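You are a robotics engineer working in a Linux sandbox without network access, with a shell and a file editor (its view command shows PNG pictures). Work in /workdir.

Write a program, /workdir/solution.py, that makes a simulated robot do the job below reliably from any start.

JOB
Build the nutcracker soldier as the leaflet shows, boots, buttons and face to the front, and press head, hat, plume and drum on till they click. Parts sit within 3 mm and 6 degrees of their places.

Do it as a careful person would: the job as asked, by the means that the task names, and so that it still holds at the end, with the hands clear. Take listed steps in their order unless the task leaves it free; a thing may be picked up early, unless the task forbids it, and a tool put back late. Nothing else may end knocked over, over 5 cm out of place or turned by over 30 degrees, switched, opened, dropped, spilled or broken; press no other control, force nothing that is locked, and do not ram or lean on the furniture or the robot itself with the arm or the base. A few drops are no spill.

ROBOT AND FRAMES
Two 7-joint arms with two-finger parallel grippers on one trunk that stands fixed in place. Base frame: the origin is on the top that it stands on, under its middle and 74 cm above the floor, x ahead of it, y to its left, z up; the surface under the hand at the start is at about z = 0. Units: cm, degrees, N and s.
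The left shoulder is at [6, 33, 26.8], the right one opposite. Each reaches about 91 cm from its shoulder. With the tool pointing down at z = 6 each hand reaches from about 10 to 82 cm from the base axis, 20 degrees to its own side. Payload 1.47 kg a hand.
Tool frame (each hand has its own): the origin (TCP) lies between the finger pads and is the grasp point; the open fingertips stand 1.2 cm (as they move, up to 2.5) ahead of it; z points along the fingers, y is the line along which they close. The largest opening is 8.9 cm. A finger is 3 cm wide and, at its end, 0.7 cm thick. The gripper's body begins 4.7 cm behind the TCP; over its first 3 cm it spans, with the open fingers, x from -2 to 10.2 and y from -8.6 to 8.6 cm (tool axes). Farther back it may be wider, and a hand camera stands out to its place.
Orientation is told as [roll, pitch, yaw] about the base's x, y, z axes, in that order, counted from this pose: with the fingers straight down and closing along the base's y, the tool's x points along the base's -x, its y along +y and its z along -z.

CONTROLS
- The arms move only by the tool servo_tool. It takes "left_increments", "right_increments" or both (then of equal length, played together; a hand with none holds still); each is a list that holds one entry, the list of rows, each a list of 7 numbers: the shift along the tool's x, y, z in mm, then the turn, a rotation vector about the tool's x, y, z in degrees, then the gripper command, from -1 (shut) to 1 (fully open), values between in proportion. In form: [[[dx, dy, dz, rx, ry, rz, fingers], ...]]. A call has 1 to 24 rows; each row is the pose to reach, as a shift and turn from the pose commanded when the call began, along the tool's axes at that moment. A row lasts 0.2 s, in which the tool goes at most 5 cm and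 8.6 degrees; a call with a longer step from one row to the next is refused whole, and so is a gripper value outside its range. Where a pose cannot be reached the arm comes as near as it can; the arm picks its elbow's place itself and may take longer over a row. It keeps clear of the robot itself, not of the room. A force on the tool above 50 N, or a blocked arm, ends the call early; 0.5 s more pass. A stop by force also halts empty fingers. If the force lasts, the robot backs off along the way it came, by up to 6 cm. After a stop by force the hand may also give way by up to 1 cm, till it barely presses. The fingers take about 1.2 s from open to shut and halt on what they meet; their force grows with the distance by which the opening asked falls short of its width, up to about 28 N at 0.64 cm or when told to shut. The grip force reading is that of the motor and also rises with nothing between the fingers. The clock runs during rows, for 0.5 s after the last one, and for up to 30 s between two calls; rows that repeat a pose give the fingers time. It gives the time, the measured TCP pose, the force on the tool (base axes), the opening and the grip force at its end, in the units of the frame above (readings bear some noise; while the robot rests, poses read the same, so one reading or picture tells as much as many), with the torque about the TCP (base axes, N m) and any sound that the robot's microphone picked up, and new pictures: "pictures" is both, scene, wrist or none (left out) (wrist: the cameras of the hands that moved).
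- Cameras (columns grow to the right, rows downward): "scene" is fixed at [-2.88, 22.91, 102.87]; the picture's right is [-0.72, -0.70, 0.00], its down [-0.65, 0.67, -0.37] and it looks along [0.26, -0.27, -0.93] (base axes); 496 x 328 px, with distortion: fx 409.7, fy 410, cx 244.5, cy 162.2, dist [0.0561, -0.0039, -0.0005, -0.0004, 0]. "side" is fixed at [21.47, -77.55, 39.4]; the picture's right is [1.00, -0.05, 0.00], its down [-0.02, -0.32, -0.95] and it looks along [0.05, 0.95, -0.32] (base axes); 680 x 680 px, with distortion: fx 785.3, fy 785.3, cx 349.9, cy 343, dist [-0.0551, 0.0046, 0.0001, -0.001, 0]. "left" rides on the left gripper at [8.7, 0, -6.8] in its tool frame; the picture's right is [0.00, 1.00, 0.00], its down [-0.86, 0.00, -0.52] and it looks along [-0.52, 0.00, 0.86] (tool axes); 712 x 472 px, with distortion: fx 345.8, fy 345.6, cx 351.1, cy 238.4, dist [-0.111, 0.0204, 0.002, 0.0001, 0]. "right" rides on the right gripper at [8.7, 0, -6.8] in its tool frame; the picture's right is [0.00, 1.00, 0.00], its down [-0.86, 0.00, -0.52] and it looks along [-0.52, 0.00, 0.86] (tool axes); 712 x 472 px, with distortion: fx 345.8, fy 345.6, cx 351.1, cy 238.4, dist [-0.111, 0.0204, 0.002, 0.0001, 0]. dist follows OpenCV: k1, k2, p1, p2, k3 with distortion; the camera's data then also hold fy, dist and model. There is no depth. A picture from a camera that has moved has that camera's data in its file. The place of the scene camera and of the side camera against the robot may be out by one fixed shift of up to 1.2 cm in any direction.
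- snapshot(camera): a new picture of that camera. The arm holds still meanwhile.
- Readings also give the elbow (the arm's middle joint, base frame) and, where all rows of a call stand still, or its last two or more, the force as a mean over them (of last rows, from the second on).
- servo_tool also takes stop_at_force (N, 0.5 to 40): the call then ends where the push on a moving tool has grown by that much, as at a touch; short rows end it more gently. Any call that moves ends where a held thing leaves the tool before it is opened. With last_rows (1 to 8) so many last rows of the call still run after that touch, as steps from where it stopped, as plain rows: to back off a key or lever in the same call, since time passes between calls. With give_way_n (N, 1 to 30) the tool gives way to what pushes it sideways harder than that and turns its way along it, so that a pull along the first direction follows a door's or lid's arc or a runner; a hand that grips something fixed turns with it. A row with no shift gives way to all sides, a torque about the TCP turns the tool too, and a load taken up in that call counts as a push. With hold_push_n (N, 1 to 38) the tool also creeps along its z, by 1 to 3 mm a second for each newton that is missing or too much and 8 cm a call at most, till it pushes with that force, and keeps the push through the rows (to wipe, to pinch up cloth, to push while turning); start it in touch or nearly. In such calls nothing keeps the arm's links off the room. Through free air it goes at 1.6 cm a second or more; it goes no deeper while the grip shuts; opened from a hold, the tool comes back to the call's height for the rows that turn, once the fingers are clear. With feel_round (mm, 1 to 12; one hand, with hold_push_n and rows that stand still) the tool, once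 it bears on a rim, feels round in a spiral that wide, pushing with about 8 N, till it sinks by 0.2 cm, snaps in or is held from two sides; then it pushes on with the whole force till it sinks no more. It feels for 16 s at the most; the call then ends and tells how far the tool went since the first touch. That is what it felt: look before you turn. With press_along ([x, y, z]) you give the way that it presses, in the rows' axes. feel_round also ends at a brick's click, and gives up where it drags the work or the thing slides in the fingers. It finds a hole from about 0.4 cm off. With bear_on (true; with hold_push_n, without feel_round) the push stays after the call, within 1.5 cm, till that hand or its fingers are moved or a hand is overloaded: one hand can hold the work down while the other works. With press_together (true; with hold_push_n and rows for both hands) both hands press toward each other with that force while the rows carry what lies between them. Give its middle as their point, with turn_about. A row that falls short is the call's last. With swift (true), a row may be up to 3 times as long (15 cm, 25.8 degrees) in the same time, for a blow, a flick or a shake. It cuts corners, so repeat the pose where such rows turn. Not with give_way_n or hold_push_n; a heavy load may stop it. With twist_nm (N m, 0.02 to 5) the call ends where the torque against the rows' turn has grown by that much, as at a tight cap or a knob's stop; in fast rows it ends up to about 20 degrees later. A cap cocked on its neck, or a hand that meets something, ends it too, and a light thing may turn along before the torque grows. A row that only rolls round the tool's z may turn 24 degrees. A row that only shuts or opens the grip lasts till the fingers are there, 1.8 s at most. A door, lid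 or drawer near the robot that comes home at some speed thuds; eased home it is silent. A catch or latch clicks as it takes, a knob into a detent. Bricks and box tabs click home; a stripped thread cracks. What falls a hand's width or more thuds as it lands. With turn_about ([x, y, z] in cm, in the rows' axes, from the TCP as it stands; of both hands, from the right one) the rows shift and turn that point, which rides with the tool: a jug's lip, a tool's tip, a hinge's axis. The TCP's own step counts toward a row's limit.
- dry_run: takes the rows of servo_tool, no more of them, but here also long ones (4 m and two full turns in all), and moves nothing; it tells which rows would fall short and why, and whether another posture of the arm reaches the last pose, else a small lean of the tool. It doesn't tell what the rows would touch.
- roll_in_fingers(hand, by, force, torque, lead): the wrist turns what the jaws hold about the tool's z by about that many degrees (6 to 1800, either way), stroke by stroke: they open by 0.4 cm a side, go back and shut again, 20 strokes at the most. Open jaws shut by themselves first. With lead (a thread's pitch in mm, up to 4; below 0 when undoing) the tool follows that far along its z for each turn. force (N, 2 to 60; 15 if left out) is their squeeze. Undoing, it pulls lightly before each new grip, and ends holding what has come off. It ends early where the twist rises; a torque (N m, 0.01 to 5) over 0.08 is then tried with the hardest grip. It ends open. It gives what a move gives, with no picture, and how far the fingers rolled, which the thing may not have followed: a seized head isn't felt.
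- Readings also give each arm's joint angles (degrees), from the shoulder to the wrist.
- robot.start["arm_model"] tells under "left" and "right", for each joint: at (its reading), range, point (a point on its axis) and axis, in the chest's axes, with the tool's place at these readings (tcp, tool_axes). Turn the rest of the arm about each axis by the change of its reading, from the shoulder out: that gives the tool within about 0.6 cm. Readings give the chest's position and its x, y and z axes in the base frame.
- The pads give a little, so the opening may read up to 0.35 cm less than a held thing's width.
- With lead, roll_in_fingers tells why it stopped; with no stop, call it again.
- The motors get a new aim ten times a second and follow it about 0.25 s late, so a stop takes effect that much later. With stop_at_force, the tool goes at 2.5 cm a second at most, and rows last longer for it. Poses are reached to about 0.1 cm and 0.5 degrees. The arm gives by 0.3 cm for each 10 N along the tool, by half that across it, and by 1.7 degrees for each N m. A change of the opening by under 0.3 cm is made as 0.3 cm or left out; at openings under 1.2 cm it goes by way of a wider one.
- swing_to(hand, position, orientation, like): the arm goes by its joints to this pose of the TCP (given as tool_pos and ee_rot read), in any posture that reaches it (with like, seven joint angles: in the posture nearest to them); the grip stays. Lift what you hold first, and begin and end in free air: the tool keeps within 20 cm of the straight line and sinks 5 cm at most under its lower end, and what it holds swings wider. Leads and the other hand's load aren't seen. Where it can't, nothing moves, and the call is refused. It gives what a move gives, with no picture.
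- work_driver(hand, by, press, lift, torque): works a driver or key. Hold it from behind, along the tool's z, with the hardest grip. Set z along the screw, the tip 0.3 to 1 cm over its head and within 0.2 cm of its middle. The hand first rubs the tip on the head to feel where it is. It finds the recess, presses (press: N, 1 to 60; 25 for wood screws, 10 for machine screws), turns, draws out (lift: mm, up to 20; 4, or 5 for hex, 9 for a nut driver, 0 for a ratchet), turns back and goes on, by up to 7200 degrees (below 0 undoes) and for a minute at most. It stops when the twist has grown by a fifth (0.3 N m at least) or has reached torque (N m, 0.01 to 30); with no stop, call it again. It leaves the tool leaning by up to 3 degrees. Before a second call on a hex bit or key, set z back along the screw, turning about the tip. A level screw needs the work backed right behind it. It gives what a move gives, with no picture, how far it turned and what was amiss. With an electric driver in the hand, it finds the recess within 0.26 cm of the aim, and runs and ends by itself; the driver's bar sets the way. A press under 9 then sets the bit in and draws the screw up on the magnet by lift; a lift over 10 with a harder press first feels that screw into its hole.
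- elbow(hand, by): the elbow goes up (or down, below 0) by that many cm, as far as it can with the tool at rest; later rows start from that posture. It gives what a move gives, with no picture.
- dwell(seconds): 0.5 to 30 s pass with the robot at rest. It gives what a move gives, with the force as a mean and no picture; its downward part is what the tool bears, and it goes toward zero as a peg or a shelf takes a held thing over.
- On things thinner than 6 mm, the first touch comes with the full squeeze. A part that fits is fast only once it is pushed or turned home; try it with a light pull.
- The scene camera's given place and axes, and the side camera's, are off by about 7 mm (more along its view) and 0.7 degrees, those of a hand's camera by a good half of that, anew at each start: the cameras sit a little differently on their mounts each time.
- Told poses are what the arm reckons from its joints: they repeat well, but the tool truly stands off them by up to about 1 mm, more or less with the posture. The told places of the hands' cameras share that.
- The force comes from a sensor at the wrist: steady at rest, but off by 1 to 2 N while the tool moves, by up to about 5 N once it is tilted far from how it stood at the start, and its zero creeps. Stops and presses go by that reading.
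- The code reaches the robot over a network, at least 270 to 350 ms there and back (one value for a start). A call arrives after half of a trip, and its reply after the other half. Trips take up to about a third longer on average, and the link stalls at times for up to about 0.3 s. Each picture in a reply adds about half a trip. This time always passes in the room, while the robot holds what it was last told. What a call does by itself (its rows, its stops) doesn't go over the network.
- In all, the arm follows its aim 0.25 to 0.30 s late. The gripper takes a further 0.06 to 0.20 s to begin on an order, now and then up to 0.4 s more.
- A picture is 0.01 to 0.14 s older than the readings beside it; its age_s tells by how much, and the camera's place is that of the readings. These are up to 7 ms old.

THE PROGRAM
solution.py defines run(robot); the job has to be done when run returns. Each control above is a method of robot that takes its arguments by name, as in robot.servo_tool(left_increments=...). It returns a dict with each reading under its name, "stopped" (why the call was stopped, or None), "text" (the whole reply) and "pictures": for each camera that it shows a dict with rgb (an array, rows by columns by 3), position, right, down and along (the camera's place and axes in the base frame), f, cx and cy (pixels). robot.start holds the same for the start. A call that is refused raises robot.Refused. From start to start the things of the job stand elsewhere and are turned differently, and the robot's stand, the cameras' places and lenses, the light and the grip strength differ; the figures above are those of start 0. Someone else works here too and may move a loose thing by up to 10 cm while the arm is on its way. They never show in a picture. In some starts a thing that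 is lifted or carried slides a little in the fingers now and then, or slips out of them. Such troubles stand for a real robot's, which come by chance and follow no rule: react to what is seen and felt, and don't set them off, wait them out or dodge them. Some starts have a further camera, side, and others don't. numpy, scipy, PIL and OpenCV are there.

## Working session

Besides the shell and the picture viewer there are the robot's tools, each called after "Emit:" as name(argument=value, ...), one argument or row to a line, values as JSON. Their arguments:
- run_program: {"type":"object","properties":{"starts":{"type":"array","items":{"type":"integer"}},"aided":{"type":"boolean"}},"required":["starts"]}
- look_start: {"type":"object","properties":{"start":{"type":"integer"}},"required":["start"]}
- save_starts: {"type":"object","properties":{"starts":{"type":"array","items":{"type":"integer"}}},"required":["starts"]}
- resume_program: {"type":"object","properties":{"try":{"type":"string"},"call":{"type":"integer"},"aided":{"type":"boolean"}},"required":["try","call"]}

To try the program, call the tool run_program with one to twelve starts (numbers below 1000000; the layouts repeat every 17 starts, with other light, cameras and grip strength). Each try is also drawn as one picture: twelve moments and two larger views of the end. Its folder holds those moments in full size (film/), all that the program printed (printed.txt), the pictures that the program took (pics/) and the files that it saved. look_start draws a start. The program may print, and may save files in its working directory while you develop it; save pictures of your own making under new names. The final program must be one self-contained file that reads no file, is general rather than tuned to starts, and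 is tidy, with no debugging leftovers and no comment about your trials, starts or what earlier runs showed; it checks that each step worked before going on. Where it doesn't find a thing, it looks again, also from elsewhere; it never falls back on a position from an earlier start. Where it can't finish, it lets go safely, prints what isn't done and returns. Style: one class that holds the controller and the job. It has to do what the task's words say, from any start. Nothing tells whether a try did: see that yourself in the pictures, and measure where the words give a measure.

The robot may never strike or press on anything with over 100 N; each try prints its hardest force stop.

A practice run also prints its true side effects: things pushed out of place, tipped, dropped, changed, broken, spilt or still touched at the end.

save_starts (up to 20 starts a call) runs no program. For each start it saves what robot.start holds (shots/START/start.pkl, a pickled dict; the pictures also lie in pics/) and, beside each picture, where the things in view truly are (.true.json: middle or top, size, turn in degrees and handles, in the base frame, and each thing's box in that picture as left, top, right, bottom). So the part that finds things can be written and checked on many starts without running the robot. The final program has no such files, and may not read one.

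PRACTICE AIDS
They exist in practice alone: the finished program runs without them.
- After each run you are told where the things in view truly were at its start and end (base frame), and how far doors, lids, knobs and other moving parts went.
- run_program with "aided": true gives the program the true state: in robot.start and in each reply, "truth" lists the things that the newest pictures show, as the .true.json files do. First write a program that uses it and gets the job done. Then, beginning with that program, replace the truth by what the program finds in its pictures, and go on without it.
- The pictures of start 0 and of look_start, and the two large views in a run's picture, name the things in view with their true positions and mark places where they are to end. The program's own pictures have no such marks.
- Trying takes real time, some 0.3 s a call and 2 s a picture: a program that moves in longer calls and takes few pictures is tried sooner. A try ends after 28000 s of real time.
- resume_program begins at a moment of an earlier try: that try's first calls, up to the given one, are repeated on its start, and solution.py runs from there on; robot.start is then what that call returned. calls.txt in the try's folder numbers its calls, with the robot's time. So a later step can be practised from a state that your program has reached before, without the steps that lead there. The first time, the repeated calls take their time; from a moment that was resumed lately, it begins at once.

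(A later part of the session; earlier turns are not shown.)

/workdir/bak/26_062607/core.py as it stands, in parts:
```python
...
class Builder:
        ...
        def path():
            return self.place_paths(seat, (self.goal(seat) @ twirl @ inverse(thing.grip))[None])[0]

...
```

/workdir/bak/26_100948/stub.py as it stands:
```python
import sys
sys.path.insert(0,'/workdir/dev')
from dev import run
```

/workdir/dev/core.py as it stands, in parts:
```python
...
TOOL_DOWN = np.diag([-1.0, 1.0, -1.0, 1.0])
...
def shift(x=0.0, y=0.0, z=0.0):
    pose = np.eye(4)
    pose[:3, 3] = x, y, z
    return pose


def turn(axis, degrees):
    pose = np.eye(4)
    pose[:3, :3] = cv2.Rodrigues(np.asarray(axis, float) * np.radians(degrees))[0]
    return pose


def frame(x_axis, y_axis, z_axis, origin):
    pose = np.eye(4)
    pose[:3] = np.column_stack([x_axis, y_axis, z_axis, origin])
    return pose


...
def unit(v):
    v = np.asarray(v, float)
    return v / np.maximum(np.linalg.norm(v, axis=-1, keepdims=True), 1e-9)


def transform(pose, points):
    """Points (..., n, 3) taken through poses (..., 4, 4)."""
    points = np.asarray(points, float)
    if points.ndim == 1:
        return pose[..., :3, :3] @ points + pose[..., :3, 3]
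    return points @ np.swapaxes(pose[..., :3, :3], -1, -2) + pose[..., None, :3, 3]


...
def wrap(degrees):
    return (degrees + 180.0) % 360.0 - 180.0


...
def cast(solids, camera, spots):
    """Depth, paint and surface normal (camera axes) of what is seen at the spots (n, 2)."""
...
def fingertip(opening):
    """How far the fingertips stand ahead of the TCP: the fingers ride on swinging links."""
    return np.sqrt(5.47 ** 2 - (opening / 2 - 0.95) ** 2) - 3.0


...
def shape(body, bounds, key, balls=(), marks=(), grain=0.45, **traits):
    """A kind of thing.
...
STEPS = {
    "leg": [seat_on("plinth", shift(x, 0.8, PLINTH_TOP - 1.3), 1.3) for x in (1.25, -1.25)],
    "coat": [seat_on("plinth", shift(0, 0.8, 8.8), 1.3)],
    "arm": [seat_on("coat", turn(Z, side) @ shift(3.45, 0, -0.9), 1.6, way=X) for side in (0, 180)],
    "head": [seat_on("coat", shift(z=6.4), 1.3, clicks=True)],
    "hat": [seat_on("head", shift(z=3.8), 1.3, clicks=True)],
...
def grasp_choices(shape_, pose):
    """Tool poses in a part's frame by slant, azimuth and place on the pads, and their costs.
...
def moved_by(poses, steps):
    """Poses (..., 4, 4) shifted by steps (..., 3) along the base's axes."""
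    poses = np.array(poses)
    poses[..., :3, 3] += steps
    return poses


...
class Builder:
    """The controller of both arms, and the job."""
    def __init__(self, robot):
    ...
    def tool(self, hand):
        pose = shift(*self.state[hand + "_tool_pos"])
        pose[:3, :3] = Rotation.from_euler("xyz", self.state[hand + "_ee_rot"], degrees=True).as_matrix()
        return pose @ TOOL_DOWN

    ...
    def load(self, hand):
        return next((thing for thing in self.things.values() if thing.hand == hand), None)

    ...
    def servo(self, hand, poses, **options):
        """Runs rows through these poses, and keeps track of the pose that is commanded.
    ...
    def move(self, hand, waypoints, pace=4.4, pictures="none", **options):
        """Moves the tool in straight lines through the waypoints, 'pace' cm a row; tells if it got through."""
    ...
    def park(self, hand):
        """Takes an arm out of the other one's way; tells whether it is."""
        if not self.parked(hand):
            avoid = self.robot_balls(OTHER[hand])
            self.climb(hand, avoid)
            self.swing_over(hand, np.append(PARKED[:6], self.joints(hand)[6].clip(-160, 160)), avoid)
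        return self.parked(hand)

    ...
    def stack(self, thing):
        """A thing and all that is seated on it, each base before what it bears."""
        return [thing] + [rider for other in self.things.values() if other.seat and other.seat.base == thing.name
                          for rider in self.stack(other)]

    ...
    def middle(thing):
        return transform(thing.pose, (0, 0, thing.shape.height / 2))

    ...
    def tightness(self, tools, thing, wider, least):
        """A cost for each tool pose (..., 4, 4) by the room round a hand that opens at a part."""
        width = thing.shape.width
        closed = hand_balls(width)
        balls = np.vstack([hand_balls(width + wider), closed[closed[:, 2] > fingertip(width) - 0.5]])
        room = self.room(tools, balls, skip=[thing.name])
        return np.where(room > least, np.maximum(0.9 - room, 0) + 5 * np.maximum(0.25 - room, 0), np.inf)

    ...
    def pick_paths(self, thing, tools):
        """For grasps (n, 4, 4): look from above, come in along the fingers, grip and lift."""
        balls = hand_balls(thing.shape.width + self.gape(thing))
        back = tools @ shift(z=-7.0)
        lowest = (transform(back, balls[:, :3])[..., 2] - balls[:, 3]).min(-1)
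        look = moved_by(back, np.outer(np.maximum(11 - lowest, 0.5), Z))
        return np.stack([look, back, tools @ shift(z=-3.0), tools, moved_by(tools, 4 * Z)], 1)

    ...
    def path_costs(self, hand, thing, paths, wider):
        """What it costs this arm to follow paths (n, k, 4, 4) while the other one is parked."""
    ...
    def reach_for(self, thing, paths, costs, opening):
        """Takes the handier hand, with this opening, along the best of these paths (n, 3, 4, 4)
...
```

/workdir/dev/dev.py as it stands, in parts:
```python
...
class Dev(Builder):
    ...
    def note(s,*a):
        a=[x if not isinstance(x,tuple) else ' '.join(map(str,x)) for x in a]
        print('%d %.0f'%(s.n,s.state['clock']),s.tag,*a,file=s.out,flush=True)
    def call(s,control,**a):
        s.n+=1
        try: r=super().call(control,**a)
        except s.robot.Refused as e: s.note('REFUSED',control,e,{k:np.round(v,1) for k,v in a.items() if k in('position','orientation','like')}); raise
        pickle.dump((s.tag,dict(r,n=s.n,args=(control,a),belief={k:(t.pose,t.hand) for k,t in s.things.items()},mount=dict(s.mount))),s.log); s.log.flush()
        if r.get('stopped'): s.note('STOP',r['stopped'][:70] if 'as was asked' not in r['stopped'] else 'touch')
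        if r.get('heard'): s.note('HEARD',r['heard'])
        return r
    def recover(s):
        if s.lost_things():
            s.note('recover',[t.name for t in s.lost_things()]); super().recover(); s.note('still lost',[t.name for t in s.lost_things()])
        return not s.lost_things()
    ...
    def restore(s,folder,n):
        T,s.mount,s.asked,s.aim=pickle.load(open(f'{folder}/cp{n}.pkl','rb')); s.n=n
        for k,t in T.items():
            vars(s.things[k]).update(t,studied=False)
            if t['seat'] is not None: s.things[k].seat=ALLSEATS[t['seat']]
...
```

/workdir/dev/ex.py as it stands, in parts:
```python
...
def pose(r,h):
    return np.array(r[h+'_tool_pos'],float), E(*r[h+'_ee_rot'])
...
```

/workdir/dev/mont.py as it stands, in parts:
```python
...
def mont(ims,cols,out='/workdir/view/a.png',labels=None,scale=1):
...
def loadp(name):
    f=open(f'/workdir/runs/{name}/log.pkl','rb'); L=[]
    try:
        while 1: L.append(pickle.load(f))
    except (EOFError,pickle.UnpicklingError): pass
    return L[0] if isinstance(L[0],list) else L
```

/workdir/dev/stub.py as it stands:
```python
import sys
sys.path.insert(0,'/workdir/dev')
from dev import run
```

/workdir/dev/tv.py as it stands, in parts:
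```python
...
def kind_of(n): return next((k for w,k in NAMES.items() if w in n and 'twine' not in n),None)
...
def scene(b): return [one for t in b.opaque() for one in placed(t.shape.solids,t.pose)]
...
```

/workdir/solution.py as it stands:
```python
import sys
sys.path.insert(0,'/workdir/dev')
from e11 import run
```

Emit:
run_program(
  starts=[2,4,9,13,14,15,16,0,7,8],
  aided=true,
)

```text
start 2: the program ran to its end; ended at 1550 s after 480 calls; force stops 0; side effects: none; picture: runs/021_start2/film.png
truly, at the start (base frame, cm): nutcracker plinth middle [29.4, 5.1, 1.6], turned -149.0 degrees; booted leg middle [26.0, 45.7, 1.1], turned -149.0 degrees; booted leg middle [41.8, 41.3, 4.8], turned 42.0 degrees; soldier coat middle [23.9, -10.2, 3.9], turned -62.0 degrees; soldier arm middle [31.9, 18.0, 3.7], turned 148.0 degrees; soldier arm middle [37.7, 17.7, 3.7], turned 126.0 degrees; gilt staff middle [36.4, 28.6, 8.3], turned -82.0 degrees; soldier head middle [19.0, -18.7, 1.9], turned 132.0 degrees; soldier hat middle [34.8, -7.4, 1.9], turned -107.0 degrees; hat plume middle [35.4, 34.4, 3.2], turned -82.0 degrees; toy drum middle [39.5, -19.7, 1.4], turned -129.0 degrees; art brush middle [39.0, 58.2, 12.6], turned -72.0 degrees; art brush middle [40.0, 58.8, 12.6], turned -40.0 degrees; nutcracker leaflet middle [59.4, -0.8, 13.3], turned -87.0 degrees; art brush middle [40.5, 60.5, 12.6], turned 8.0 degrees; drying rack middle [28.9, 30.5, 1.2], turned -82.0 degrees
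truly, at the end (base frame, cm): nutcracker plinth middle [25.1, 2.9, 1.6], turned -150.0 degrees; booted leg middle [26.4, 3.3, 5.3], turned -150.0 degrees; booted leg middle [24.2, 2.0, 5.3], turned -149.0 degrees; soldier coat middle [25.6, 2.2, 12.7], turned -150.0 degrees; soldier arm middle [23.2, 0.8, 11.6], turned -150.0 degrees; soldier arm middle [27.9, 3.5, 11.6], turned 29.0 degrees; gilt staff middle [29.3, 6.7, 8.2], turned 125.0 degrees; soldier head middle [25.4, 2.4, 17.8], turned -149.0 degrees; soldier hat middle [25.6, 2.2, 20.9], turned 88.0 degrees; hat plume middle [25.6, 2.2, 23.6], turned 33.0 degrees; toy drum middle [20.0, 3.1, 3.2], turned -23.0 degrees
The soldier is built.
real 1434 cpu 224 mem 288

start 4: the program ran to its end; ended at 386 s after 102 calls; force stops 0; side effects: none; picture: runs/021_start4/film.png
truly, at the start (base frame, cm): nutcracker plinth middle [31.6, -3.6, 1.6], turned -79.0 degrees; booted leg middle [26.4, 11.3, 1.0], turned 36.0 degrees; booted leg middle [18.1, -10.6, 4.8], turned -72.0 degrees; soldier coat middle [5.6, -10.5, 3.9], turned 127.0 degrees; soldier arm middle [20.3, 35.3, 3.7], turned 57.0 degrees; soldier arm middle [11.2, 20.7, 3.7], turned -139.0 degrees; gilt staff middle [34.3, 21.2, 8.3], turned -85.0 degrees; soldier head middle [13.4, -21.9, 2.6], turned -58.0 degrees; soldier hat middle [29.8, -16.7, 1.9], turned -145.0 degrees; hat plume middle [33.7, 27.1, 3.2], turned -85.0 degrees; toy drum middle [26.1, -31.9, 1.4], turned -174.0 degrees; nutcracker leaflet middle [52.3, -3.5, 13.3], turned -98.0 degrees; drying rack middle [27.0, 23.5, 1.2], turned -85.0 degrees; art brush middle [34.0, 48.2, 12.6], turned -72.0 degrees; art brush middle [35.0, 48.8, 12.6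], turned -40.0 degrees; art brush middle [35.5, 50.5, 12.6], turned 8.0 degrees
truly, at the end (base frame, cm): nutcracker plinth middle [31.8, -3.5, 1.6], turned -78.0 degrees; booted leg middle [31.8, -2.3, 5.3], turned -77.0 degrees; booted leg middle [32.3, -4.7, 5.3], turned -79.0 degrees; soldier coat middle [9.6, -3.4, 2.6], turned 153.0 degrees; soldier arm middle [20.3, 35.3, 3.7], turned 57.0 degrees; soldier arm middle [11.2, 20.7, 3.7], turned -139.0 degrees; gilt staff middle [34.3, 21.2, 8.3], turned -85.0 degrees; soldier head middle [13.4, -21.9, 2.6], turned -58.0 degrees; soldier hat middle [29.8, -16.7, 1.9], turned -145.0 degrees; hat plume middle [33.7, 27.1, 3.2], turned -85.0 degrees; toy drum middle [26.1, -31.9, 1.4], turned -174.0 degrees
Not done: staff, plume, coat, hat, drum, head, one arm, other arm
real 758 cpu 185 mem 247

start 9: the program ran to its end; ended at 330 s after 76 calls; force stops 0; side effects: none; picture: runs/021_start9/film.png
truly, at the start (base frame, cm): nutcracker plinth middle [37.0, 6.9, 1.6], turned 22.0 degrees; booted leg middle [45.8, 37.7, 1.1], turned 26.0 degrees; booted leg middle [43.7, 35.9, 4.8], turned -116.0 degrees; soldier coat middle [16.5, 0.2, 3.9], turned -53.0 degrees; soldier arm middle [20.3, 21.2, 3.7], turned 20.0 degrees; soldier arm middle [33.3, 18.8, 3.7], turned -90.0 degrees; gilt staff middle [36.0, 28.8, 8.3], turned -87.0 degrees; soldier head middle [19.0, -15.4, 1.9], turned -175.0 degrees; soldier hat middle [42.7, -8.6, 1.9], turned -5.0 degrees; hat plume middle [35.5, 34.7, 3.2], turned -87.0 degrees; toy drum middle [43.9, -14.9, 1.4], turned -93.0 degrees; nutcracker leaflet middle [60.1, 8.9, 13.3], turned -91.0 degrees; drying rack middle [28.6, 31.3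, 1.2], turned -87.0 degrees; art brush middle [39.0, 58.2, 12.6], turned -72.0 degrees; art brush middle [40.0, 58.8, 12.6], turned -40.0 degrees; wood stain tin middle [36.5, -39.0, 5.9], turned -105.0 degrees
truly, at the end (base frame, cm): nutcracker plinth middle [37.0, 6.8, 1.6], turned 22.0 degrees; booted leg middle [41.9, 31.7, 1.0], turned -8.0 degrees; booted leg middle [38.1, 7.5, 5.3], turned 22.0 degrees; soldier coat middle [16.5, 0.2, 3.9], turned -53.0 degrees; soldier arm middle [20.3, 21.2, 3.7], turned 20.0 degrees; soldier arm middle [33.3, 18.8, 3.7], turned -90.0 degrees; gilt staff middle [36.0, 28.8, 8.3], turned -87.0 degrees; soldier head middle [19.0, -15.4, 1.9], turned -175.0 degrees; soldier hat middle [42.7, -8.6, 1.9], turned -5.0 degrees; hat plume middle [35.5, 34.7, 3.2], turned -87.0 degrees; toy drum middle [43.9, -14.9, 1.4], turned -93.0 degrees
Not done: staff, plume, coat, hat, drum, head, other leg, one arm, other arm
real 917 cpu 291 mem 216

start 13: the program ran to its end; ended at 348 s after 84 calls; force stops 0; side effects: none; picture: runs/021_start13/film.png
truly, at the start (base frame, cm): nutcracker plinth middle [18.6, 8.8, 1.6], turned 1.0 degrees; booted leg middle [32.1, 42.8, 3.3], turned 31.0 degrees; booted leg middle [37.4, 25.4, 4.8], turned 71.0 degrees; soldier coat middle [42.5, -21.6, 3.9], turned -164.0 degrees; soldier arm middle [43.4, 38.2, 3.7], turned -71.0 degrees; soldier arm middle [22.7, 20.8, 3.7], turned -75.0 degrees; gilt staff middle [33.7, 34.1, 8.3], turned -90.0 degrees; soldier head middle [22.4, -17.0, 1.9], turned 100.0 degrees; soldier hat middle [18.3, -4.4, 1.9], turned -90.0 degrees; hat plume middle [33.5, 39.9, 3.2], turned -91.0 degrees; toy drum middle [18.0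, -11.5, 1.4], turned -57.0 degrees; art brush middle [34.0, 63.2, 12.6], turned -72.0 degrees; art brush middle [35.0, 63.8, 12.6], turned -40.0 degrees; art brush middle [35.5, 65.5, 12.6], turned 8.0 degrees; art brush middle [34.8, 66.5, 12.5], turned 5.0 degrees; nutcracker leaflet middle [51.6, 6.3, 13.3], turned -92.0 degrees
truly, at the end (base frame, cm): nutcracker plinth middle [18.6, 8.8, 1.6], turned 1.0 degrees; booted leg middle [19.9, 9.1, 5.3], turned 2.0 degrees; booted leg middle [40.5, 24.2, 1.0], turned 2.0 degrees; soldier coat middle [42.5, -21.6, 3.9], turned -164.0 degrees; soldier arm middle [43.4, 38.2, 3.7], turned -71.0 degrees; soldier arm middle [22.7, 20.8, 3.7], turned -75.0 degrees; gilt staff middle [33.7, 34.1, 8.3], turned -90.0 degrees; soldier head middle [22.4, -17.0, 1.9], turned 100.0 degrees; soldier hat middle [18.3, -4.4, 1.9], turned -90.0 degrees; hat plume middle [33.5, 40.0, 3.2], turned -91.0 degrees; toy drum middle [18.0, -11.5, 1.4], turned -57.0 degrees
Not done: staff, plume, coat, hat, drum, head, one leg, one arm, other arm
real 901 cpu 270 mem 217

start 14: the program ran to its end; ended at 2048 s after 603 calls; force stops 0; side effects: none; picture: runs/021_start14/film.png
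truly, at the start (base frame, cm): nutcracker plinth middle [35.3, 14.5, 1.6], turned 93.0 degrees; booted leg middle [53.7, 33.4, 1.1], turned -3.0 degrees; booted leg middle [24.4, 32.6, 4.8], turned 16.0 degrees; soldier coat middle [31.1, -22.8, 3.9], turned -101.0 degrees; soldier arm middle [19.9, 12.3, 3.7], turned -112.0 degrees; soldier arm middle [48.0, 22.3, 3.7], turned 29.0 degrees; gilt staff middle [35.7, 35.7, 8.3], turned -100.0 degrees; soldier head middle [30.7, -11.3, 1.9], turned -165.0 degrees; soldier hat middle [48.0, 4.4, 1.9], turned -155.0 degrees; hat plume middle [36.6, 41.6, 3.2], turned -100.0 degrees; toy drum middle [46.9, -13.6, 1.4], turned -107.0 degrees; art brush middle [44.0, 63.2, 12.6], turned -72.0 degrees; art brush middle [45.0, 63.8, 12.6], turned -40.0 degrees; art brush middle [45.5, 65.5, 12.6], turned 8.0 degrees; art brush middle [44.8, 66.5, 12.5], turned 5.0 degrees; tall glass middle [43.3, 65.1, 7.5], turned -90.0 degrees
truly, at the end (base frame, cm): nutcracker plinth middle [35.4, 14.5, 1.6], turned 93.0 degrees; booted leg middle [35.2, 13.2, 5.3], turned 94.0 degrees; booted leg middle [35.1, 15.7, 5.3], turned 93.0 degrees; soldier coat middle [34.6, 14.4, 12.7], turned 93.0 degrees; soldier arm middle [34.4, 17.2, 11.6], turned 94.0 degrees; soldier arm middle [34.7, 11.7, 11.6], turned -89.0 degrees; gilt staff middle [36.9, 9.0, 8.2], turned -144.0 degrees; soldier head middle [34.9, 14.4, 17.8], turned 92.0 degrees; soldier hat middle [34.6, 14.4, 20.9], turned -62.0 degrees; hat plume middle [34.6, 14.4, 23.6], turned -73.0 degrees; toy drum middle [40.3, 32.5, 1.8], turned -46.0 degrees
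Not done: drum
real 2261 cpu 566 mem 314

start 15: the program ran to its end; ended at 773 s after 213 calls; force stops 0; side effects: none; picture: runs/021_start15/film.png
truly, at the start (base frame, cm): nutcracker plinth middle [44.2, 13.6, 1.6], turned 70.0 degrees; booted leg middle [15.2, 44.2, 1.1], turned -100.0 degrees; booted leg middle [34.3, 49.0, 4.8], turned 25.0 degrees; soldier coat middle [12.2, -0.4, 3.9], turned 75.0 degrees; soldier arm middle [28.7, 16.2, 3.7], turned 5.0 degrees; soldier arm middle [50.6, 25.9, 3.7], turned 162.0 degrees; gilt staff middle [48.8, 35.8, 8.3], turned -98.0 degrees; soldier head middle [31.1, -12.7, 1.9], turned -13.0 degrees; soldier hat middle [48.2, -4.2, 1.9], turned 110.0 degrees; hat plume middle [49.5, 41.7, 3.2], turned -98.0 degrees; toy drum middle [39.1, -10.7, 1.4], turned -60.0 degrees; nutcracker leaflet middle [65.2, 18.8, 13.3], turned -89.0 degrees; drying rack middle [42.2, 39.7, 1.2], turned -98.0 degrees; art brush middle [44.0, 63.2, 12.6], turned -72.0 degrees; art brush middle [45.0, 63.8, 12.6], turned -40.0 degrees; wood stain tin middle [41.5, -34.0, 5.9], turned -105.0 degrees
truly, at the end (base frame, cm): nutcracker plinth middle [44.2, 13.6, 1.6], turned 70.0 degrees; booted leg middle [43.5, 12.5, 5.3], turned 70.0 degrees; booted leg middle [37.9, 58.2, 1.0], turned 156.0 degrees; soldier coat middle [12.2, -0.4, 3.9], turned 75.0 degrees; soldier arm middle [28.7, 16.2, 3.7], turned 5.0 degrees; soldier arm middle [50.6, 25.9, 3.7], turned 162.0 degrees; gilt staff middle [48.8, 35.8, 8.3], turned -98.0 degrees; soldier head middle [31.1, -12.7, 1.9], turned -13.0 degrees; soldier hat middle [48.2, -4.2, 1.9], turned 110.0 degrees; hat plume middle [49.5, 41.7, 3.2],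 turned -98.0 degrees; toy drum middle [39.1, -10.7, 1.4], turned -60.0 degrees
Not done: staff, plume, coat, hat, drum, head, other leg, one arm, other arm
real 901 cpu 132 mem 308

start 16: the program ran to its end; ended at 1126 s after 336 calls; force stops 0; side effects: none; picture: runs/021_start16/film.png
truly, at the start (base frame, cm): nutcracker plinth middle [20.3, -2.7, 1.6], turned 157.0 degrees; booted leg middle [19.6, 13.9, 1.0], turned -1.0 degrees; booted leg middle [35.7, 35.7, 1.0], turned 161.0 degrees; soldier coat middle [11.7, 12.1, 3.9], turned -93.0 degrees; soldier arm middle [5.0, 14.3, 3.7], turned -119.0 degrees; soldier arm middle [48.1, 31.7, 3.7], turned 125.0 degrees; gilt staff middle [34.1, 21.1, 8.3], turned -98.0 degrees; soldier head middle [24.5, -14.8, 2.6], turned -125.0 degrees; soldier hat middle [35.3, -10.9, 1.9], turned -75.0 degrees; hat plume middle [34.8, 27.0, 3.2], turned -98.0 degrees; toy drum middle [19.5, -22.2, 1.4], turned -113.0 degrees; nutcracker leaflet middle [52.2, 5.2, 13.3], turned -84.0 degrees; drying rack middle [27.4, 24.9, 1.2], turned -98.0 degrees; art brush middle [34.0, 53.2, 12.6], turned -72.0 degrees; art brush middle [35.0, 53.8, 12.6], turned -40.0 degrees; art brush middle [35.5, 55.5, 12.6], turned 8.0 degrees
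truly, at the end (base frame, cm): nutcracker plinth middle [20.4, -2.7, 1.6], turned 157.0 degrees; booted leg middle [19.2, -2.5, 5.3], turned 158.0 degrees; booted leg middle [21.5, -3.5, 5.3], turned 157.0 degrees; soldier coat middle [20.1, -3.5, 12.7], turned 157.0 degrees; soldier arm middle [9.6, 0.8, 0.7], turned 27.0 degrees; soldier arm middle [48.1, 31.7, 3.7], turned 125.0 degrees; gilt staff middle [34.6, 20.8, 8.3], turned -96.0 degrees; soldier head middle [24.5, -14.8, 2.6], turned -125.0 degrees; soldier hat middle [35.3, -10.9, 1.9], turned -75.0 degrees; hat plume middle [34.9, 26.6, 3.2], turned -96.0 degrees; toy drum middle [19.5, -22.2, 1.4], turned -113.0 degrees
Not done: staff, plume, hat, drum, head, one arm, other arm
real 1484 cpu 376 mem 296

start 0: the program ran to its end; ended at 1320 s after 393 calls; force stops 0; side effects: none; picture: runs/021_start0/film.png
truly, at the start (base frame, cm): nutcracker plinth middle [27.9, 0.7, 1.6], turned -99.0 degrees; booted leg middle [27.8, 38.4, 1.1], turned 180.0 degrees; booted leg middle [21.4, 11.7, 4.8], turned -87.0 degrees; soldier coat middle [13.2, -0.2, 3.9], turned -19.0 degrees; soldier arm middle [4.2, 7.6, 3.7], turned 60.0 degrees; soldier arm middle [20.4, 35.2, 0.7], turned -81.0 degrees; gilt staff middle [28.7, 19.1, 8.3], turned -90.0 degrees; soldier head middle [18.4, -24.3, 2.6], turned -114.0 degrees; soldier hat middle [13.3, -13.8, 1.9], turned -120.0 degrees; hat plume middle [28.5, 25.0, 3.2], turned -90.0 degrees; toy drum middle [35.1, -27.6, 1.4], turned -72.0 degrees; nutcracker leaflet middle [50.3, 3.5, 13.3], turned -91.0 degrees; art brush middle [29.0, 48.2, 12.6], turned -72.0 degrees; art brush middle [30.0, 48.8, 12.6], turned -40.0 degrees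; art brush middle [30.5, 50.5, 12.6], turned 8.0 degrees; drying rack middle [21.5, 22.0, 1.2], turned -90.0 degrees
truly, at the end (base frame, cm): nutcracker plinth middle [27.9, 0.8, 1.6], turned -99.0 degrees; booted leg middle [28.0, -0.5, 5.3], turned -99.0 degrees; booted leg middle [28.4, 2.0, 5.3], turned -100.0 degrees; soldier coat middle [28.7, 0.6, 12.7], turned -98.0 degrees; soldier arm middle [29.2, 3.3, 11.6], turned 80.0 degrees; soldier arm middle [28.3, -2.0, 11.6], turned -99.0 degrees; gilt staff middle [28.7, 19.1, 8.3], turned -90.0 degrees; soldier head middle [28.5, 0.7, 17.8], turned -99.0 degrees; soldier hat middle [28.7, 0.6, 20.9], turned -68.0 degrees; hat plume middle [12.7, 35.9, 0.7], turned -129.0 degrees; toy drum middle [35.1, -27.6, 1.4], turned -72.0 degrees
Not done: staff, plume, drum
real 1620 cpu 423 mem 279

start 7: the program ran to its end; ended at 1303 s after 398 calls; force stops 0; side effects: none; picture: runs/021_start7/film.png
truly, at the start (base frame, cm): nutcracker plinth middle [32.6, -1.9, 1.6], turned -59.0 degrees; booted leg middle [53.6, 24.4, 1.5], turned -86.0 degrees; booted leg middle [41.9, 12.5, 4.8], turned 40.0 degrees; soldier coat middle [11.5, -20.6, 3.9], turned 179.0 degrees; soldier arm middle [22.7, 13.2, 3.7], turned -65.0 degrees; soldier arm middle [19.9, 4.5, 3.7], turned -151.0 degrees; gilt staff middle [42.2, 24.7, 8.3], turned -81.0 degrees; soldier head middle [20.8, -21.1, 1.9], turned 167.0 degrees; soldier hat middle [42.6, -15.8, 1.9], turned -72.0 degrees; hat plume middle [41.1, 30.5, 3.2], turned -81.0 degrees; toy drum middle [34.4, -21.1, 1.4], turned 66.0 degrees; nutcracker leaflet middle [58.8, -4.6, 13.3], turned -91.0 degrees; drying rack middle [34.7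, 26.4, 1.2], turned -81.0 degrees; art brush middle [39.0, 48.2, 12.6], turned -72.0 degrees; art brush middle [40.0, 48.8, 12.6], turned -40.0 degrees; art brush middle [40.5, 50.5, 12.6], turned 8.0 degrees
truly, at the end (base frame, cm): nutcracker plinth middle [32.7, -2.0, 1.6], turned -59.0 degrees; booted leg middle [33.6, -2.9, 5.3], turned -59.0 degrees; booted leg middle [32.2, -0.8, 5.3], turned -59.0 degrees; soldier coat middle [33.3, -1.5, 12.7], turned -58.0 degrees; soldier arm middle [31.9, 0.8, 11.6], turned 123.0 degrees; soldier arm middle [34.8, -3.8, 11.6], turned -58.0 degrees; gilt staff middle [42.0, 24.6, 8.3], turned -81.0 degrees; soldier head middle [33.1, -1.7, 17.8], turned -57.0 degrees; soldier hat middle [33.3, -1.5, 20.9], turned -85.0 degrees; hat plume middle [37.8, 23.1, 3.1], turned 168.0 degrees; toy drum middle [34.4, -21.1, 1.4], turned 66.0 degrees
Not done: staff, plume, drum
real 1521 cpu 367 mem 294

start 8: the program ran to its end; ended at 1311 s after 372 calls; force stops 0; side effects: none; picture: runs/021_start8/film.png
truly, at the start (base frame, cm): nutcracker plinth middle [34.9, 0.6, 1.6], turned -21.0 degrees; booted leg middle [16.6, 32.3, 1.0], turned -41.0 degrees; booted leg middle [23.5, 11.1, 1.4], turned 141.0 degrees; soldier coat middle [9.9, -16.9, 3.9], turned 149.0 degrees; soldier arm middle [44.2, 12.5, 3.7], turned -151.0 degrees; soldier arm middle [14.4, 2.8, 3.7], turned 0.0 degrees; gilt staff middle [38.7, 19.1, 8.3], turned -90.0 degrees; soldier head middle [26.8, -24.4, 1.9], turned -138.0 degrees; soldier hat middle [32.8, -12.6, 1.9], turned -58.0 degrees; hat plume middle [38.5, 25.0, 3.2], turned -90.0 degrees; toy drum middle [44.0, -22.0, 1.4], turned -97.0 degrees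; drying rack middle [31.5, 22.0, 1.2], turned -90.0 degrees; nutcracker leaflet middle [60.7, -1.0, 13.3], turned -90.0 degrees; art brush middle [40.0, 48.8, 12.6], turned -40.0 degrees; art brush middle [40.5, 50.5, 12.6], turned 8.0 degrees; art brush middle [39.8, 51.5, 12.5], turned 5.0 degrees
truly, at the end (base frame, cm): nutcracker plinth middle [34.9, 0.6, 1.6], turned -21.0 degrees; booted leg middle [33.8, 1.3, 5.3], turned -21.0 degrees; booted leg middle [36.2, 0.4, 5.3], turned -20.0 degrees; soldier coat middle [35.2, 1.3, 12.7], turned -20.0 degrees; soldier arm middle [32.7, 2.2, 11.6], turned 160.0 degrees; soldier arm middle [37.7, 0.4, 11.6], turned -19.0 degrees; gilt staff middle [38.6, 19.0, 8.3], turned -90.0 degrees; soldier head middle [41.2, -42.8, 2.6], turned -103.0 degrees; soldier hat middle [32.8, -12.6, 1.9], turned -58.0 degrees; hat plume middle [38.6, 25.0, 3.2], turned -90.0 degrees; toy drum middle [44.0, -22.0, 1.4], turned -97.0 degrees
Not done: staff, plume, hat, drum, head
real 1322 cpu 192 mem 292
```

```bash
cd /workdir/runs; for r in 021_start*; do echo "== $r"; grep -E "INJECT|DROPPED|refind|closely|still lost \['|plan None|failed|reach|gone|SLID" $r/notes.txt | grep -v "put failed" | awk '{k=$0; sub(/^[0-9]+ [0-9]+ /,"",k); if(k!=p) print; p=k}' | grep -v DROPPED | cut -c1-110 | head -${N:-22}; done
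```

```text
== 021_start0
58 252 one leg INJECT one leg [27.73 38.48  5.69] z 26
69 292 one leg refind one leg True [39.57 29.24  1.05] 90
75 315 one leg closely one leg True 3 [39.6  29.21  1.05] 90
108 415 coat INJECT coat [13.13 -0.18  7.87] z 23
118 444 coat refind coat True [14.24  1.19  3.85] 0
147 540 other arm INJECT other arm [4.61 8.3  7.74] z 14
154 565 other arm refind other arm True [20.   12.14  0.86] 90
159 586 other arm closely other arm True 3 [20.01 12.12  0.87] 90
183 657 other arm refind other arm True [21.46 25.    4.2 ] 0
234 834 one arm refind one arm True [ 25.85 -12.99   0.89] 90
240 855 one arm closely one arm True 3 [ 25.83 -12.96   0.9 ] 90
273 953 one arm refind one arm True [21.43 19.04  4.18] 0
315 1067 head reach head left -1.0 8
356 1167 plume INJECT plume [28.43 24.95  7.18] z 27
364 1192 plume refind plume False [28.74  0.67 23.55] 0
369 1213 plume closely plume False 3 [28.36  0.63  3.47] 147
381 1256 plume refind plume True [12.71 35.94  0.81] 81
391 1284 plume closely plume True 3 [12.7  35.87  0.73] 90
391 1284 plume plan None
== 021_start13
62 234 one leg INJECT one leg [36.91 25.64  8.84] z 19
70 264 one leg refind one leg True [40.99 24.26  1.09] 90
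75 287 one leg closely one leg True 3 [41.01 24.27  1.05] 90
82 312 one leg plan None
== 021_start14
69 285 one leg refind one leg True [20.71 -1.25  1.65] 100
74 307 one leg closely one leg True 3 [20.71 -1.25  1.66] 100
105 401 one leg refind one leg True [22.81 43.92  5.93] 0
138 501 coat INJECT coat [ 31.09 -22.74   7.83] z 26
147 535 coat refind coat True [ 31.19 -22.98   3.85] 0
158 572 coat refind coat False [ 30.8  -23.05   3.85] 180
165 599 coat closely coat False 3 [34.59 14.44 12.64] 0
179 645 coat refind coat False [47.88  6.99  4.68] 33
184 666 coat closely coat False 3 [34.6  14.41 12.64] 0
194 699 coat refind coat False [ 30.73 -22.29   3.85] 180
197 714 coat closely coat False 2 [34.59 14.45 12.65] 0
209 759 coat refind coat True [ 37.8  -23.59   2.64] 90
212 777 coat closely coat True 3 [ 37.81 -23.59   2.64] 90
245 884 one arm INJECT one arm [19.66 11.6   7.76] z 22
250 905 one arm refind one arm True [36.17 24.76  0.89] 91
255 927 one arm closely one arm True 3 [36.17 24.74  0.88] 90
276 994 one arm refind one arm True [29.72 42.73  4.21] 0
305 1079 other arm INJECT other arm [48.66 22.7   7.74] z 27
314 1114 other arm refind other arm True [44.63 26.66  0.87] 90
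317 1128 other arm closely other arm True 3 [44.62 26.67  0.87] 90
344 1238 other arm refind other arm True [15.46 15.75  0.89] 90
350 1259 other arm closely other arm True 3 [15.47 15.73  0.87] 90
== 021_start15
37 164 one leg INJECT one leg [15.09 44.28  5.59] z 25
52 208 one leg refind one leg True [14.31 39.94  1.03] 90
55 222 one leg closely one leg True 2 [14.31 39.94  1.03] 90
89 342 one leg refind one leg True [ 17.25 -14.71   1.1 ] 90
94 363 one leg closely one leg True 3 [ 17.23 -14.69   1.08] 90
120 440 other leg INJECT other leg [34.06 49.43  8.89] z 17
131 476 other leg refind other leg False [55.19 25.13  2.95] 122
137 498 other leg closely other leg False 3 [61.87 29.34  4.8 ] 0
149 541 other leg refind other leg False [  0.35 -31.57   2.82] 57
153 556 other leg closely other leg False 2 [  1.55 -32.54   2.08] 72
159 576 other leg refind other leg False [52.26 22.82  3.48] 58
164 596 other leg closely other leg False 3 [34.79 37.76  5.9 ] 0
176 640 other leg refind other leg False [ -0.53 -30.7    2.4 ] 66
181 658 other leg closely other leg False 3 [35.64 43.7   5.9 ] 0
190 687 other leg refind other leg False [54.78 25.48  2.82] 58
195 708 other leg closely other leg False 3 [61.7  28.32  4.8 ] 0
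207 750 other leg refind other leg False [ -0.2  -30.62   2.08] 72
211 766 other leg closely other leg False 2 [  1.87 -31.74   2.71] 60
211 766 other leg still lost ['other leg']
== 021_start16
53 196 one leg SLID 0.91 34 [-0.38 -0.74 -0.11 -5.21  2.44 -3.3 ]
86 291 one leg refind one leg True [36.15 14.13  1.05] 90
91 310 one leg closely one leg True 3 [36.11 14.11  1.07] 90
114 410 one leg refind one leg True [31.99  6.13  1.04] 90
119 430 one leg closely one leg True 3 [31.98  6.14  1.07] 90
135 489 one leg refind one leg True [20.28  4.57  2.56] 117
143 515 one leg closely one leg True 3 [20.29  4.53  2.56] 117
171 598 one leg refind one leg True [20.41 22.17  5.95] 0
206 705 other leg refind staff False [34.97 21.24  9.72] 20
213 728 other leg closely staff False 3 [36.43 20.7   7.62] 15
226 772 other leg refind staff True [34.5  20.77  8.32] 0
251 843 other leg refind other leg True [20.34 22.09  5.94] 0
266 883 other leg SLID 0.93 45 [ 0.04 -0.   -0.25  0.08 -0.27  3.38]
317 1034 one arm refind one arm True [10.31  1.16  0.88] 90
326 1065 one arm closely one arm True 3 [10.25  1.17  0.86] 90
334 1090 one arm plan None
== 021_start2
77 279 other leg refind plinth True [24.99  2.79  1.55] 0
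89 319 other leg refind other leg True [22.35 26.6   5.9 ] 0
122 417 one leg INJECT one leg [41.4  41.7   8.84] z 25
128 438 one leg refind one leg True [43.76 32.34  1.04] 90
133 458 one leg closely one leg True 3 [43.75 32.35  1.06] 90
161 543 one leg refind one leg True [22.42 26.53  5.92] 0
196 652 coat INJECT coat [ 23.94 -10.18   7.82] z 26
205 687 coat refind coat True [ 23.83 -10.17   3.85] 0
291 951 head reach head left -1.0 8
314 1008 hat INJECT hat [34.88 -7.39  5.93] z 24
321 1035 hat refind hat True [43.62 -9.51  1.9 ] 0
324 1050 hat closely hat True 3 [43.62 -9.54  1.9 ] 0
353 1126 plume INJECT plume [35.4  34.42  7.21] z 26
366 1164 plume refind plume True [37.85 40.97  0.75] 87
371 1184 plume closely plume True 3 [37.88 40.93  0.77] 81
392 1301 plume refind plume True [37.98 14.53  0.7 ] 89
397 1323 plume closely plume True 3 [38.01 14.56  0.73] 89
434 1427 staff reach staff right 0.5 121
446 1461 staff reach staff right -0.8 38
== 021_start4
59 225 other leg INJECT other leg [ 18.55 -10.38   8.86] z 11
61 230 other leg SLID 0.89 58 [ 0.1  -0.12 -2.79 -0.7  -3.86 -6.5 ]
77 281 coat INJECT coat [  5.63 -10.57   7.92] z 22
88 313 coat refind coat True [ 9.56 -3.43  2.64] 90
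93 332 coat closely coat True 3 [ 9.61 -3.44  2.61] 90
100 350 coat plan None
== 021_start7
38 164 one leg INJECT one leg [41.54 12.79  8.91] z 27
47 199 one leg refind one leg True [45.89  8.3   1.01] 90
53 223 one leg closely one leg True 3 [45.88  8.28  1.03] 90
79 306 one leg refind one leg True [28.31 22.46  5.9 ] 0
127 453 other leg refind other leg True [28.21 22.42  5.92] 0
154 534 coat plan None
166 570 coat refind coat True [  6.28 -15.     3.85] 0
172 589 coat closely coat True 3 [  6.32 -14.99   3.85] 0
229 756 other arm INJECT other arm [19.25  4.17  7.8 ] z 26
234 776 other arm refind other arm True [24.47  4.95  0.85] 90
239 797 other arm closely other arm True 3 [24.45  4.93  0.85] 90
258 884 other arm refind other arm True [15.45 11.49  0.84] 90
263 903 other arm closely other arm True 3 [15.47 11.45  0.81] 90
285 968 other arm refind other arm True [35.13 23.47  4.2 ] 0
329 1090 head reach head right -1.0 5
371 1188 plume INJECT plume [41.21 30.45  7.17] z 22
385 1231 plume refind plume True [37.88 22.99  3.1 ] 87
396 1267 plume closely plume True 3 [37.84 22.99  3.13] 94
396 1267 plume plan None
== 021_start8
38 168 one leg INJECT one leg [23.22 11.33  5.05] z 24
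50 203 one leg refind one leg True [21.81 12.34  1.14] 90
55 225 one leg closely one leg True 3 [21.78 12.34  1.1 ] 90
79 304 one leg refind one leg True [24.47 19.05  5.96] 0
138 515 other leg refind other leg True [ 19.41 -11.91   1.06] 90
141 531 other leg closely other leg True 3 [ 19.42 -11.9    1.07] 90
153 576 other leg refind coat True [ 15.84 -20.65   3.85] 0
164 612 other leg closely coat True 3 [ 15.91 -20.57   3.85] 0
192 703 other leg refind other leg True [24.55 25.    5.96] 0
248 868 one arm SLID 0.96 40 [-0.01 -0.04  0.04 -0.31  0.34  6.43]
288 983 head INJECT head [ 26.94 -24.27   6.11] z 24
293 1003 head refind head False [35.21  1.35 17.75] 0
298 1024 head closely head False 3 [35.35  1.71  4.35] 180
310 1068 head refind head False [ 43.76 -21.9    2.44] 115
313 1085 head closely head False 3 [35.21  1.35 17.75] 0
321 1115 head refind head False [35.21  1.35 17.75] 0
324 1129 head closely head False 3 [35.28  2.07  4.35] 180
336 1173 head refind head False [56.17 -6.95  2.56] 0
341 1194 head closely head False 3 [ 55.88 -13.58   2.56] 0
349 1222 head refind head False [35.21  1.35 17.75] 0
352 1237 head closely head False 3 [35.28  1.81  4.36] 180
364 1279 head refind head False [56.34 -4.04  2.56] 0
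== 021_start9
59 232 other leg INJECT other leg [45.86 37.7   5.65] z 25
67 263 other leg refind other leg True [41.37 31.82  1.05] 90
72 286 other leg closely other leg True 3 [41.38 31.83  1.09] 90
74 294 other leg plan None
```

```bash
cd /workdir/dev; export OMP_NUM_THREADS=1 OPENBLAS_NUM_THREADS=1; grep -E "INJECT drum|drum (refind|closely|plan|take|put)" ../runs/021_start14/notes.txt | head -12 | cut -c1-120; sed -n '/154 534/,+3p' ../runs/021_start7/notes.txt | cut -c1-100
cat > st.py <<'E'
"""builder restored at a checkpoint"""
from rp import *
def cp(run,n=None):
    f=f'/workdir/runs/{run}'; cps=sorted(int(x.split('cp')[-1][:-4]) for x in glob.glob(f+'/cp*.pkl')); n=cps[-1] if n is None else max(c for c in cps if c<=n)
    b=Dev.__new__(Dev); Builder.__init__(b,Record(start=pickle.load(open(f+'/start.pkl','rb')))); b.restore(f,n); b.note=lambda *a:None
    b.state=[r for t,r in loadp(run)[1:] if r['n']<=n and 'left_tool_pos' in r][-1]
    return b
def top(b,t,S=14,R=16):
    c=b.middle(t); u=np.arange(-R,R,1/S); G=np.stack(np.meshgrid(c[0]-u,c[1]-u,indexing='ij'),-1); im=np.full(G.shape[:2]+(3,),200,'u1')
    cam=frame(-Y,-X,-Z,c*[1,1,0]+[0,0,900]); sp=np.stack(np.meshgrid(u,u),-1).reshape(-1,2)/900
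    d,p,nrm=cast(scene(b)+[s for s in STAND[:2]+STAND[3:]],cam,sp); pal=np.array([(170,170,170),(0,140,60),(220,0,0),(0,0,220),(20,20,20),(255,255,255),(220,180,0),(210,170,110),(240,190,160),(0,0,0),(110,110,110),(120,120,200),(200,100,200),(200,100,200)])
    return pal[p].reshape(im.shape).astype('u1')
CASES=[('021_start0','plume',None),('021_start13','one leg',None),('021_start16','one arm',None),('021_start4','coat',None),('021_start7','plume',None),('021_start9','other leg',None),('021_start14','drum',None),('021_start7','coat',154)]
if __name__=='__main__':
  ims=[]
  for run,name,n in CASES:
    b=cp(run,n); t=b.things[name]; ims.append(top(b,t,10))
    g,own=grasp_choices(t.shape,t.pose); u=np.isfinite(own); o=[]
    for gape in (1.6,0.7):
        c=b.tightness(t.pose@g[u],t,gape,.12); tools=(t.pose@g[u])[np.isfinite(c)]; tools=tools[np.random.permutation(len(tools))[:100]]
        o.append((np.isfinite(c).sum(),[int(np.isfinite(b.path_costs(h,t,b.pick_paths(t,tools),gape)).sum()) if len(tools) else 0 for h in HANDS]))
    print(run,name,b.middle(t),t.pose[:3,2],o)
  mont(ims,4,labels=[c[0][4:] for c in CASES])
E
python st.py
```

```text
550 1854 drum plan left plinth 1.4 [ -0.13  -0.07   3.54 -39.   145.55  10.45]
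557 1875 drum INJECT drum [ 46.91 -13.67   5.39] z 21
562 1888 drum put failed
567 1907 drum refind drum True [ 51.12 -18.83   1.38] 0
573 1931 drum closely drum True 3 [ 51.1  -18.85   1.38] 0
573 1931 drum plan left plinth 1.4 [ -0.13   0.07   3.54  39.   145.55 -10.45]
598 1998 drum refind drum True [40.37 32.49  1.85] 90
601 2012 drum closely drum True 3 [40.34 32.48  1.84] 89
601 2012 drum plan None
601 2012 drum plan None
601 2012 drum plan None
601 2012 drum plan None
154 534 coat plan None
154 534 coat recover ['coat']
166 570 coat refind coat True [  6.28 -15.     3.85] 0
172 589 coat closely coat True 3 [  6.32 -14.99   3.85] 0
021_start0 plume [12.7  35.87  0.73] [-0.77  0.64  0.  ] [(np.int64(0), [0, 0]), (np.int64(0), [0, 0])]
021_start13 one leg [40.97 24.27  1.07] [ 0.04 -1.   -0.  ] [(np.int64(0), [0, 0]), (np.int64(0), [0, 0])]
021_start16 one arm [10.33  1.21  0.87] [ 0.46 -0.89  0.  ] [(np.int64(0), [0, 0]), (np.int64(0), [0, 0])]
021_start4 coat [ 9.6  -3.46  2.62] [ 0.46  0.89 -0.  ] [(np.int64(0), [0, 0]), (np.int64(0), [0, 0])]
021_start7 plume [37.84 22.99  3.13] [-0.13 -0.99 -0.07] [(np.int64(0), [0, 0]), (np.int64(0), [0, 0])]
021_start9 other leg [41.39 31.86  1.09] [-0.13 -0.99 -0.  ] [(np.int64(0), [0, 0]), (np.int64(12), [10, 2])]
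021_start14 drum [40.34 32.48  1.84] [-0.73 -0.68  0.02] [(np.int64(0), [0, 0]), (np.int64(8), [8, 0])]
021_start7 coat [ 11.55 -20.66   3.85] [ 0. -0.  1.] [(np.int64(2489), [79, 38]), (np.int64(2543), [82, 45])]
```

View /workdir/view/a.png

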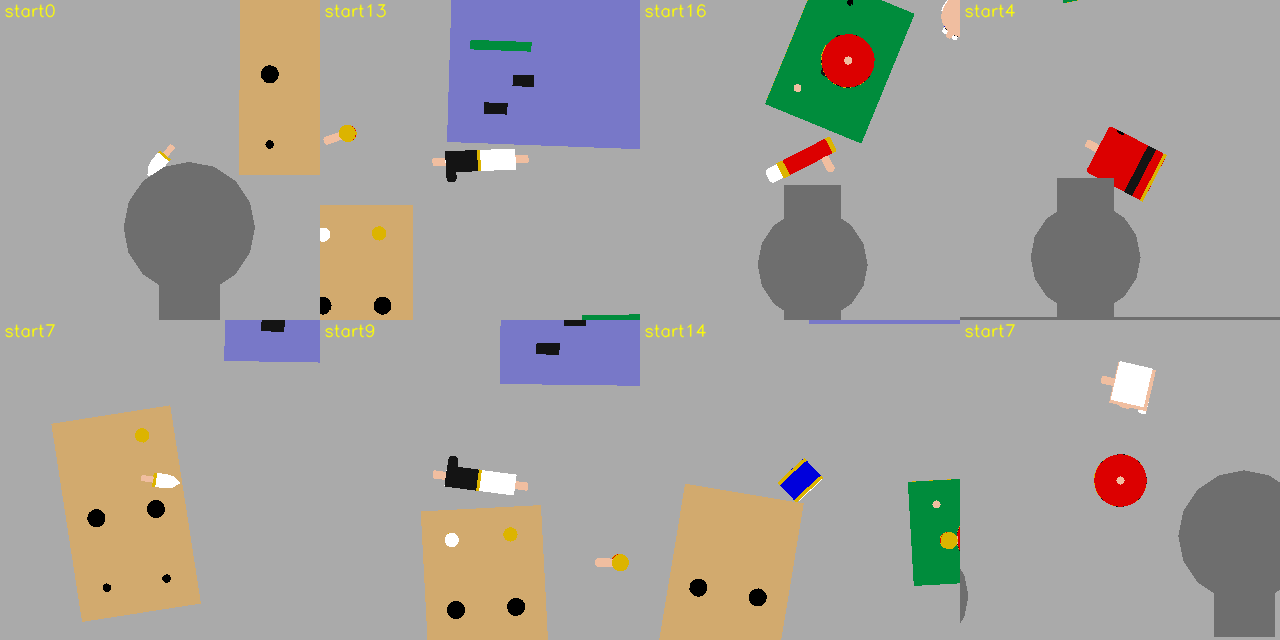

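```bash
cd /workdir/dev; ls ../runs/021_start2/cp*.pkl ../runs/021_start0/cp*.pkl | sed 's/.*start//' | sort -t p -k2 -n | head -4; cat > e12.py <<'E'
from dev import *
import dev
from tv import kind_of
class E(Dev):
    def truth(s,t):
        r=s.call('snapshot',camera='scene'); Q=[q for q in r['truth'] if kind_of(q['name'])==t.kind]
        if not Q: r=s.call('snapshot',camera='side' if 'side' in s.first['pictures'] else 'scene'); Q=[q for q in r['truth'] if kind_of(q['name'])==t.kind]
        if not Q: return np.zeros(3),0
        q=min(Q,key=lambda q:np.linalg.norm(q['centre']-s.middle(t))); return np.array(q['centre']),q['yaw']
    def drag(s,t,mode,lean,force):
        s.park('left'); s.park('right'); a,ya=s.truth(t)
        ax=unit(t.pose[:3,2]*[1,1,0]); side=np.cross(Z,ax); c=transform(t.pose,(0,0,t.shape.holds[len(t.shape.holds)//2]))
        opts=[]
        for sg in (1,-1):
            d=sg*(ax if mode=='axial' else side)
            for roll in (0,90,180,270):
                if mode=='roll' and roll%180: continue
                R=frame(d,np.cross(Z,d),Z,np.zeros(3))@turn(Y,lean)@turn(Z,roll)@TOOL_DOWN
                low=(1.5 if roll%180==0 else .7)*np.sin(np.radians(lean))
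                if mode=='push': p=c*[1,1,0]+[0,0,.4+low]-d*(t.shape.width/2+2.5)
                else: p=c+(t.shape.width/2+low)*Z+(d*1.0 if mode=='roll' else 0)
                T=shift(*p)@R@shift(z=-fingertip(0)); opts.append((d,np.array([moved_by(T,5*Z),moved_by(T,.7*Z),T,moved_by(T,5*d)])))
        paths=np.array([o[1] for o in opts]); cost=np.array([np.linalg.norm((c+6*o[0])[:2]-[25,np.sign(c[1])*25])/10*0 for o in opts])
        plan=s.reach_for(t,paths,cost,0.0)
        if not plan: s.note('TRIAL no plan',t.name,mode,lean); return
        h=plan.hand; d=opts[plan.index][0]; rest=s.force(h)
        if mode=='push': s.move(h,plan.path[2:],pace=.3,stop_at_force=8); f=s.force(h)-rest
        else:
            s.move(h,[moved_by(plan.path[2],-.4*Z)],pace=.15,stop_at_force=2); dz=s.tool(h)[2,3]-plan.path[2][2,3]
            s.servo(h,moved_by([s.aim[h]]*20,np.outer(np.maximum(np.arange(-3,17),0)/16*4.5,d)),pictures='none',hold_push_n=float(max(force+rest[2],1)),press_along=(-s.aim[h][2,:3]).tolist()); f=s.force(h)-rest
            s.note('touch %.2f end %.2f'%(dz,s.tool(h)[2,3]-plan.path[2][2,3]))
        s.move(h,[moved_by(s.aim[h],5*Z)],pace=.5); s.park(h); e,ye=s.truth(t)
        s.note('TRIAL',t.name,mode,lean,force,'along %.1f across %.1f turned %.0f'%((e-a)@d,(e-a)@np.cross(Z,d),wrap(ye-ya)),f)
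        t.lost=True; s.recover()
    def build(s):
        for t in [t for t in s.things.values() if t.kind in STEPS and abs(t.pose[2,2])<.5]:
            for mode,lean,force in (('axial',0,3),('axial',45,3),('axial',0,8),('roll',0,3),('push',0,0)):
                s.drag(t,mode,lean,force)
        raise SystemError
def run(robot): dev.run(robot,E)
E
sed 's/from dev import run/from e12 import run/' stub.py > ../solution.py
```

```text
0/cp30.pkl
2/cp30.pkl
0/cp47.pkl
0/cp75.pkl
```

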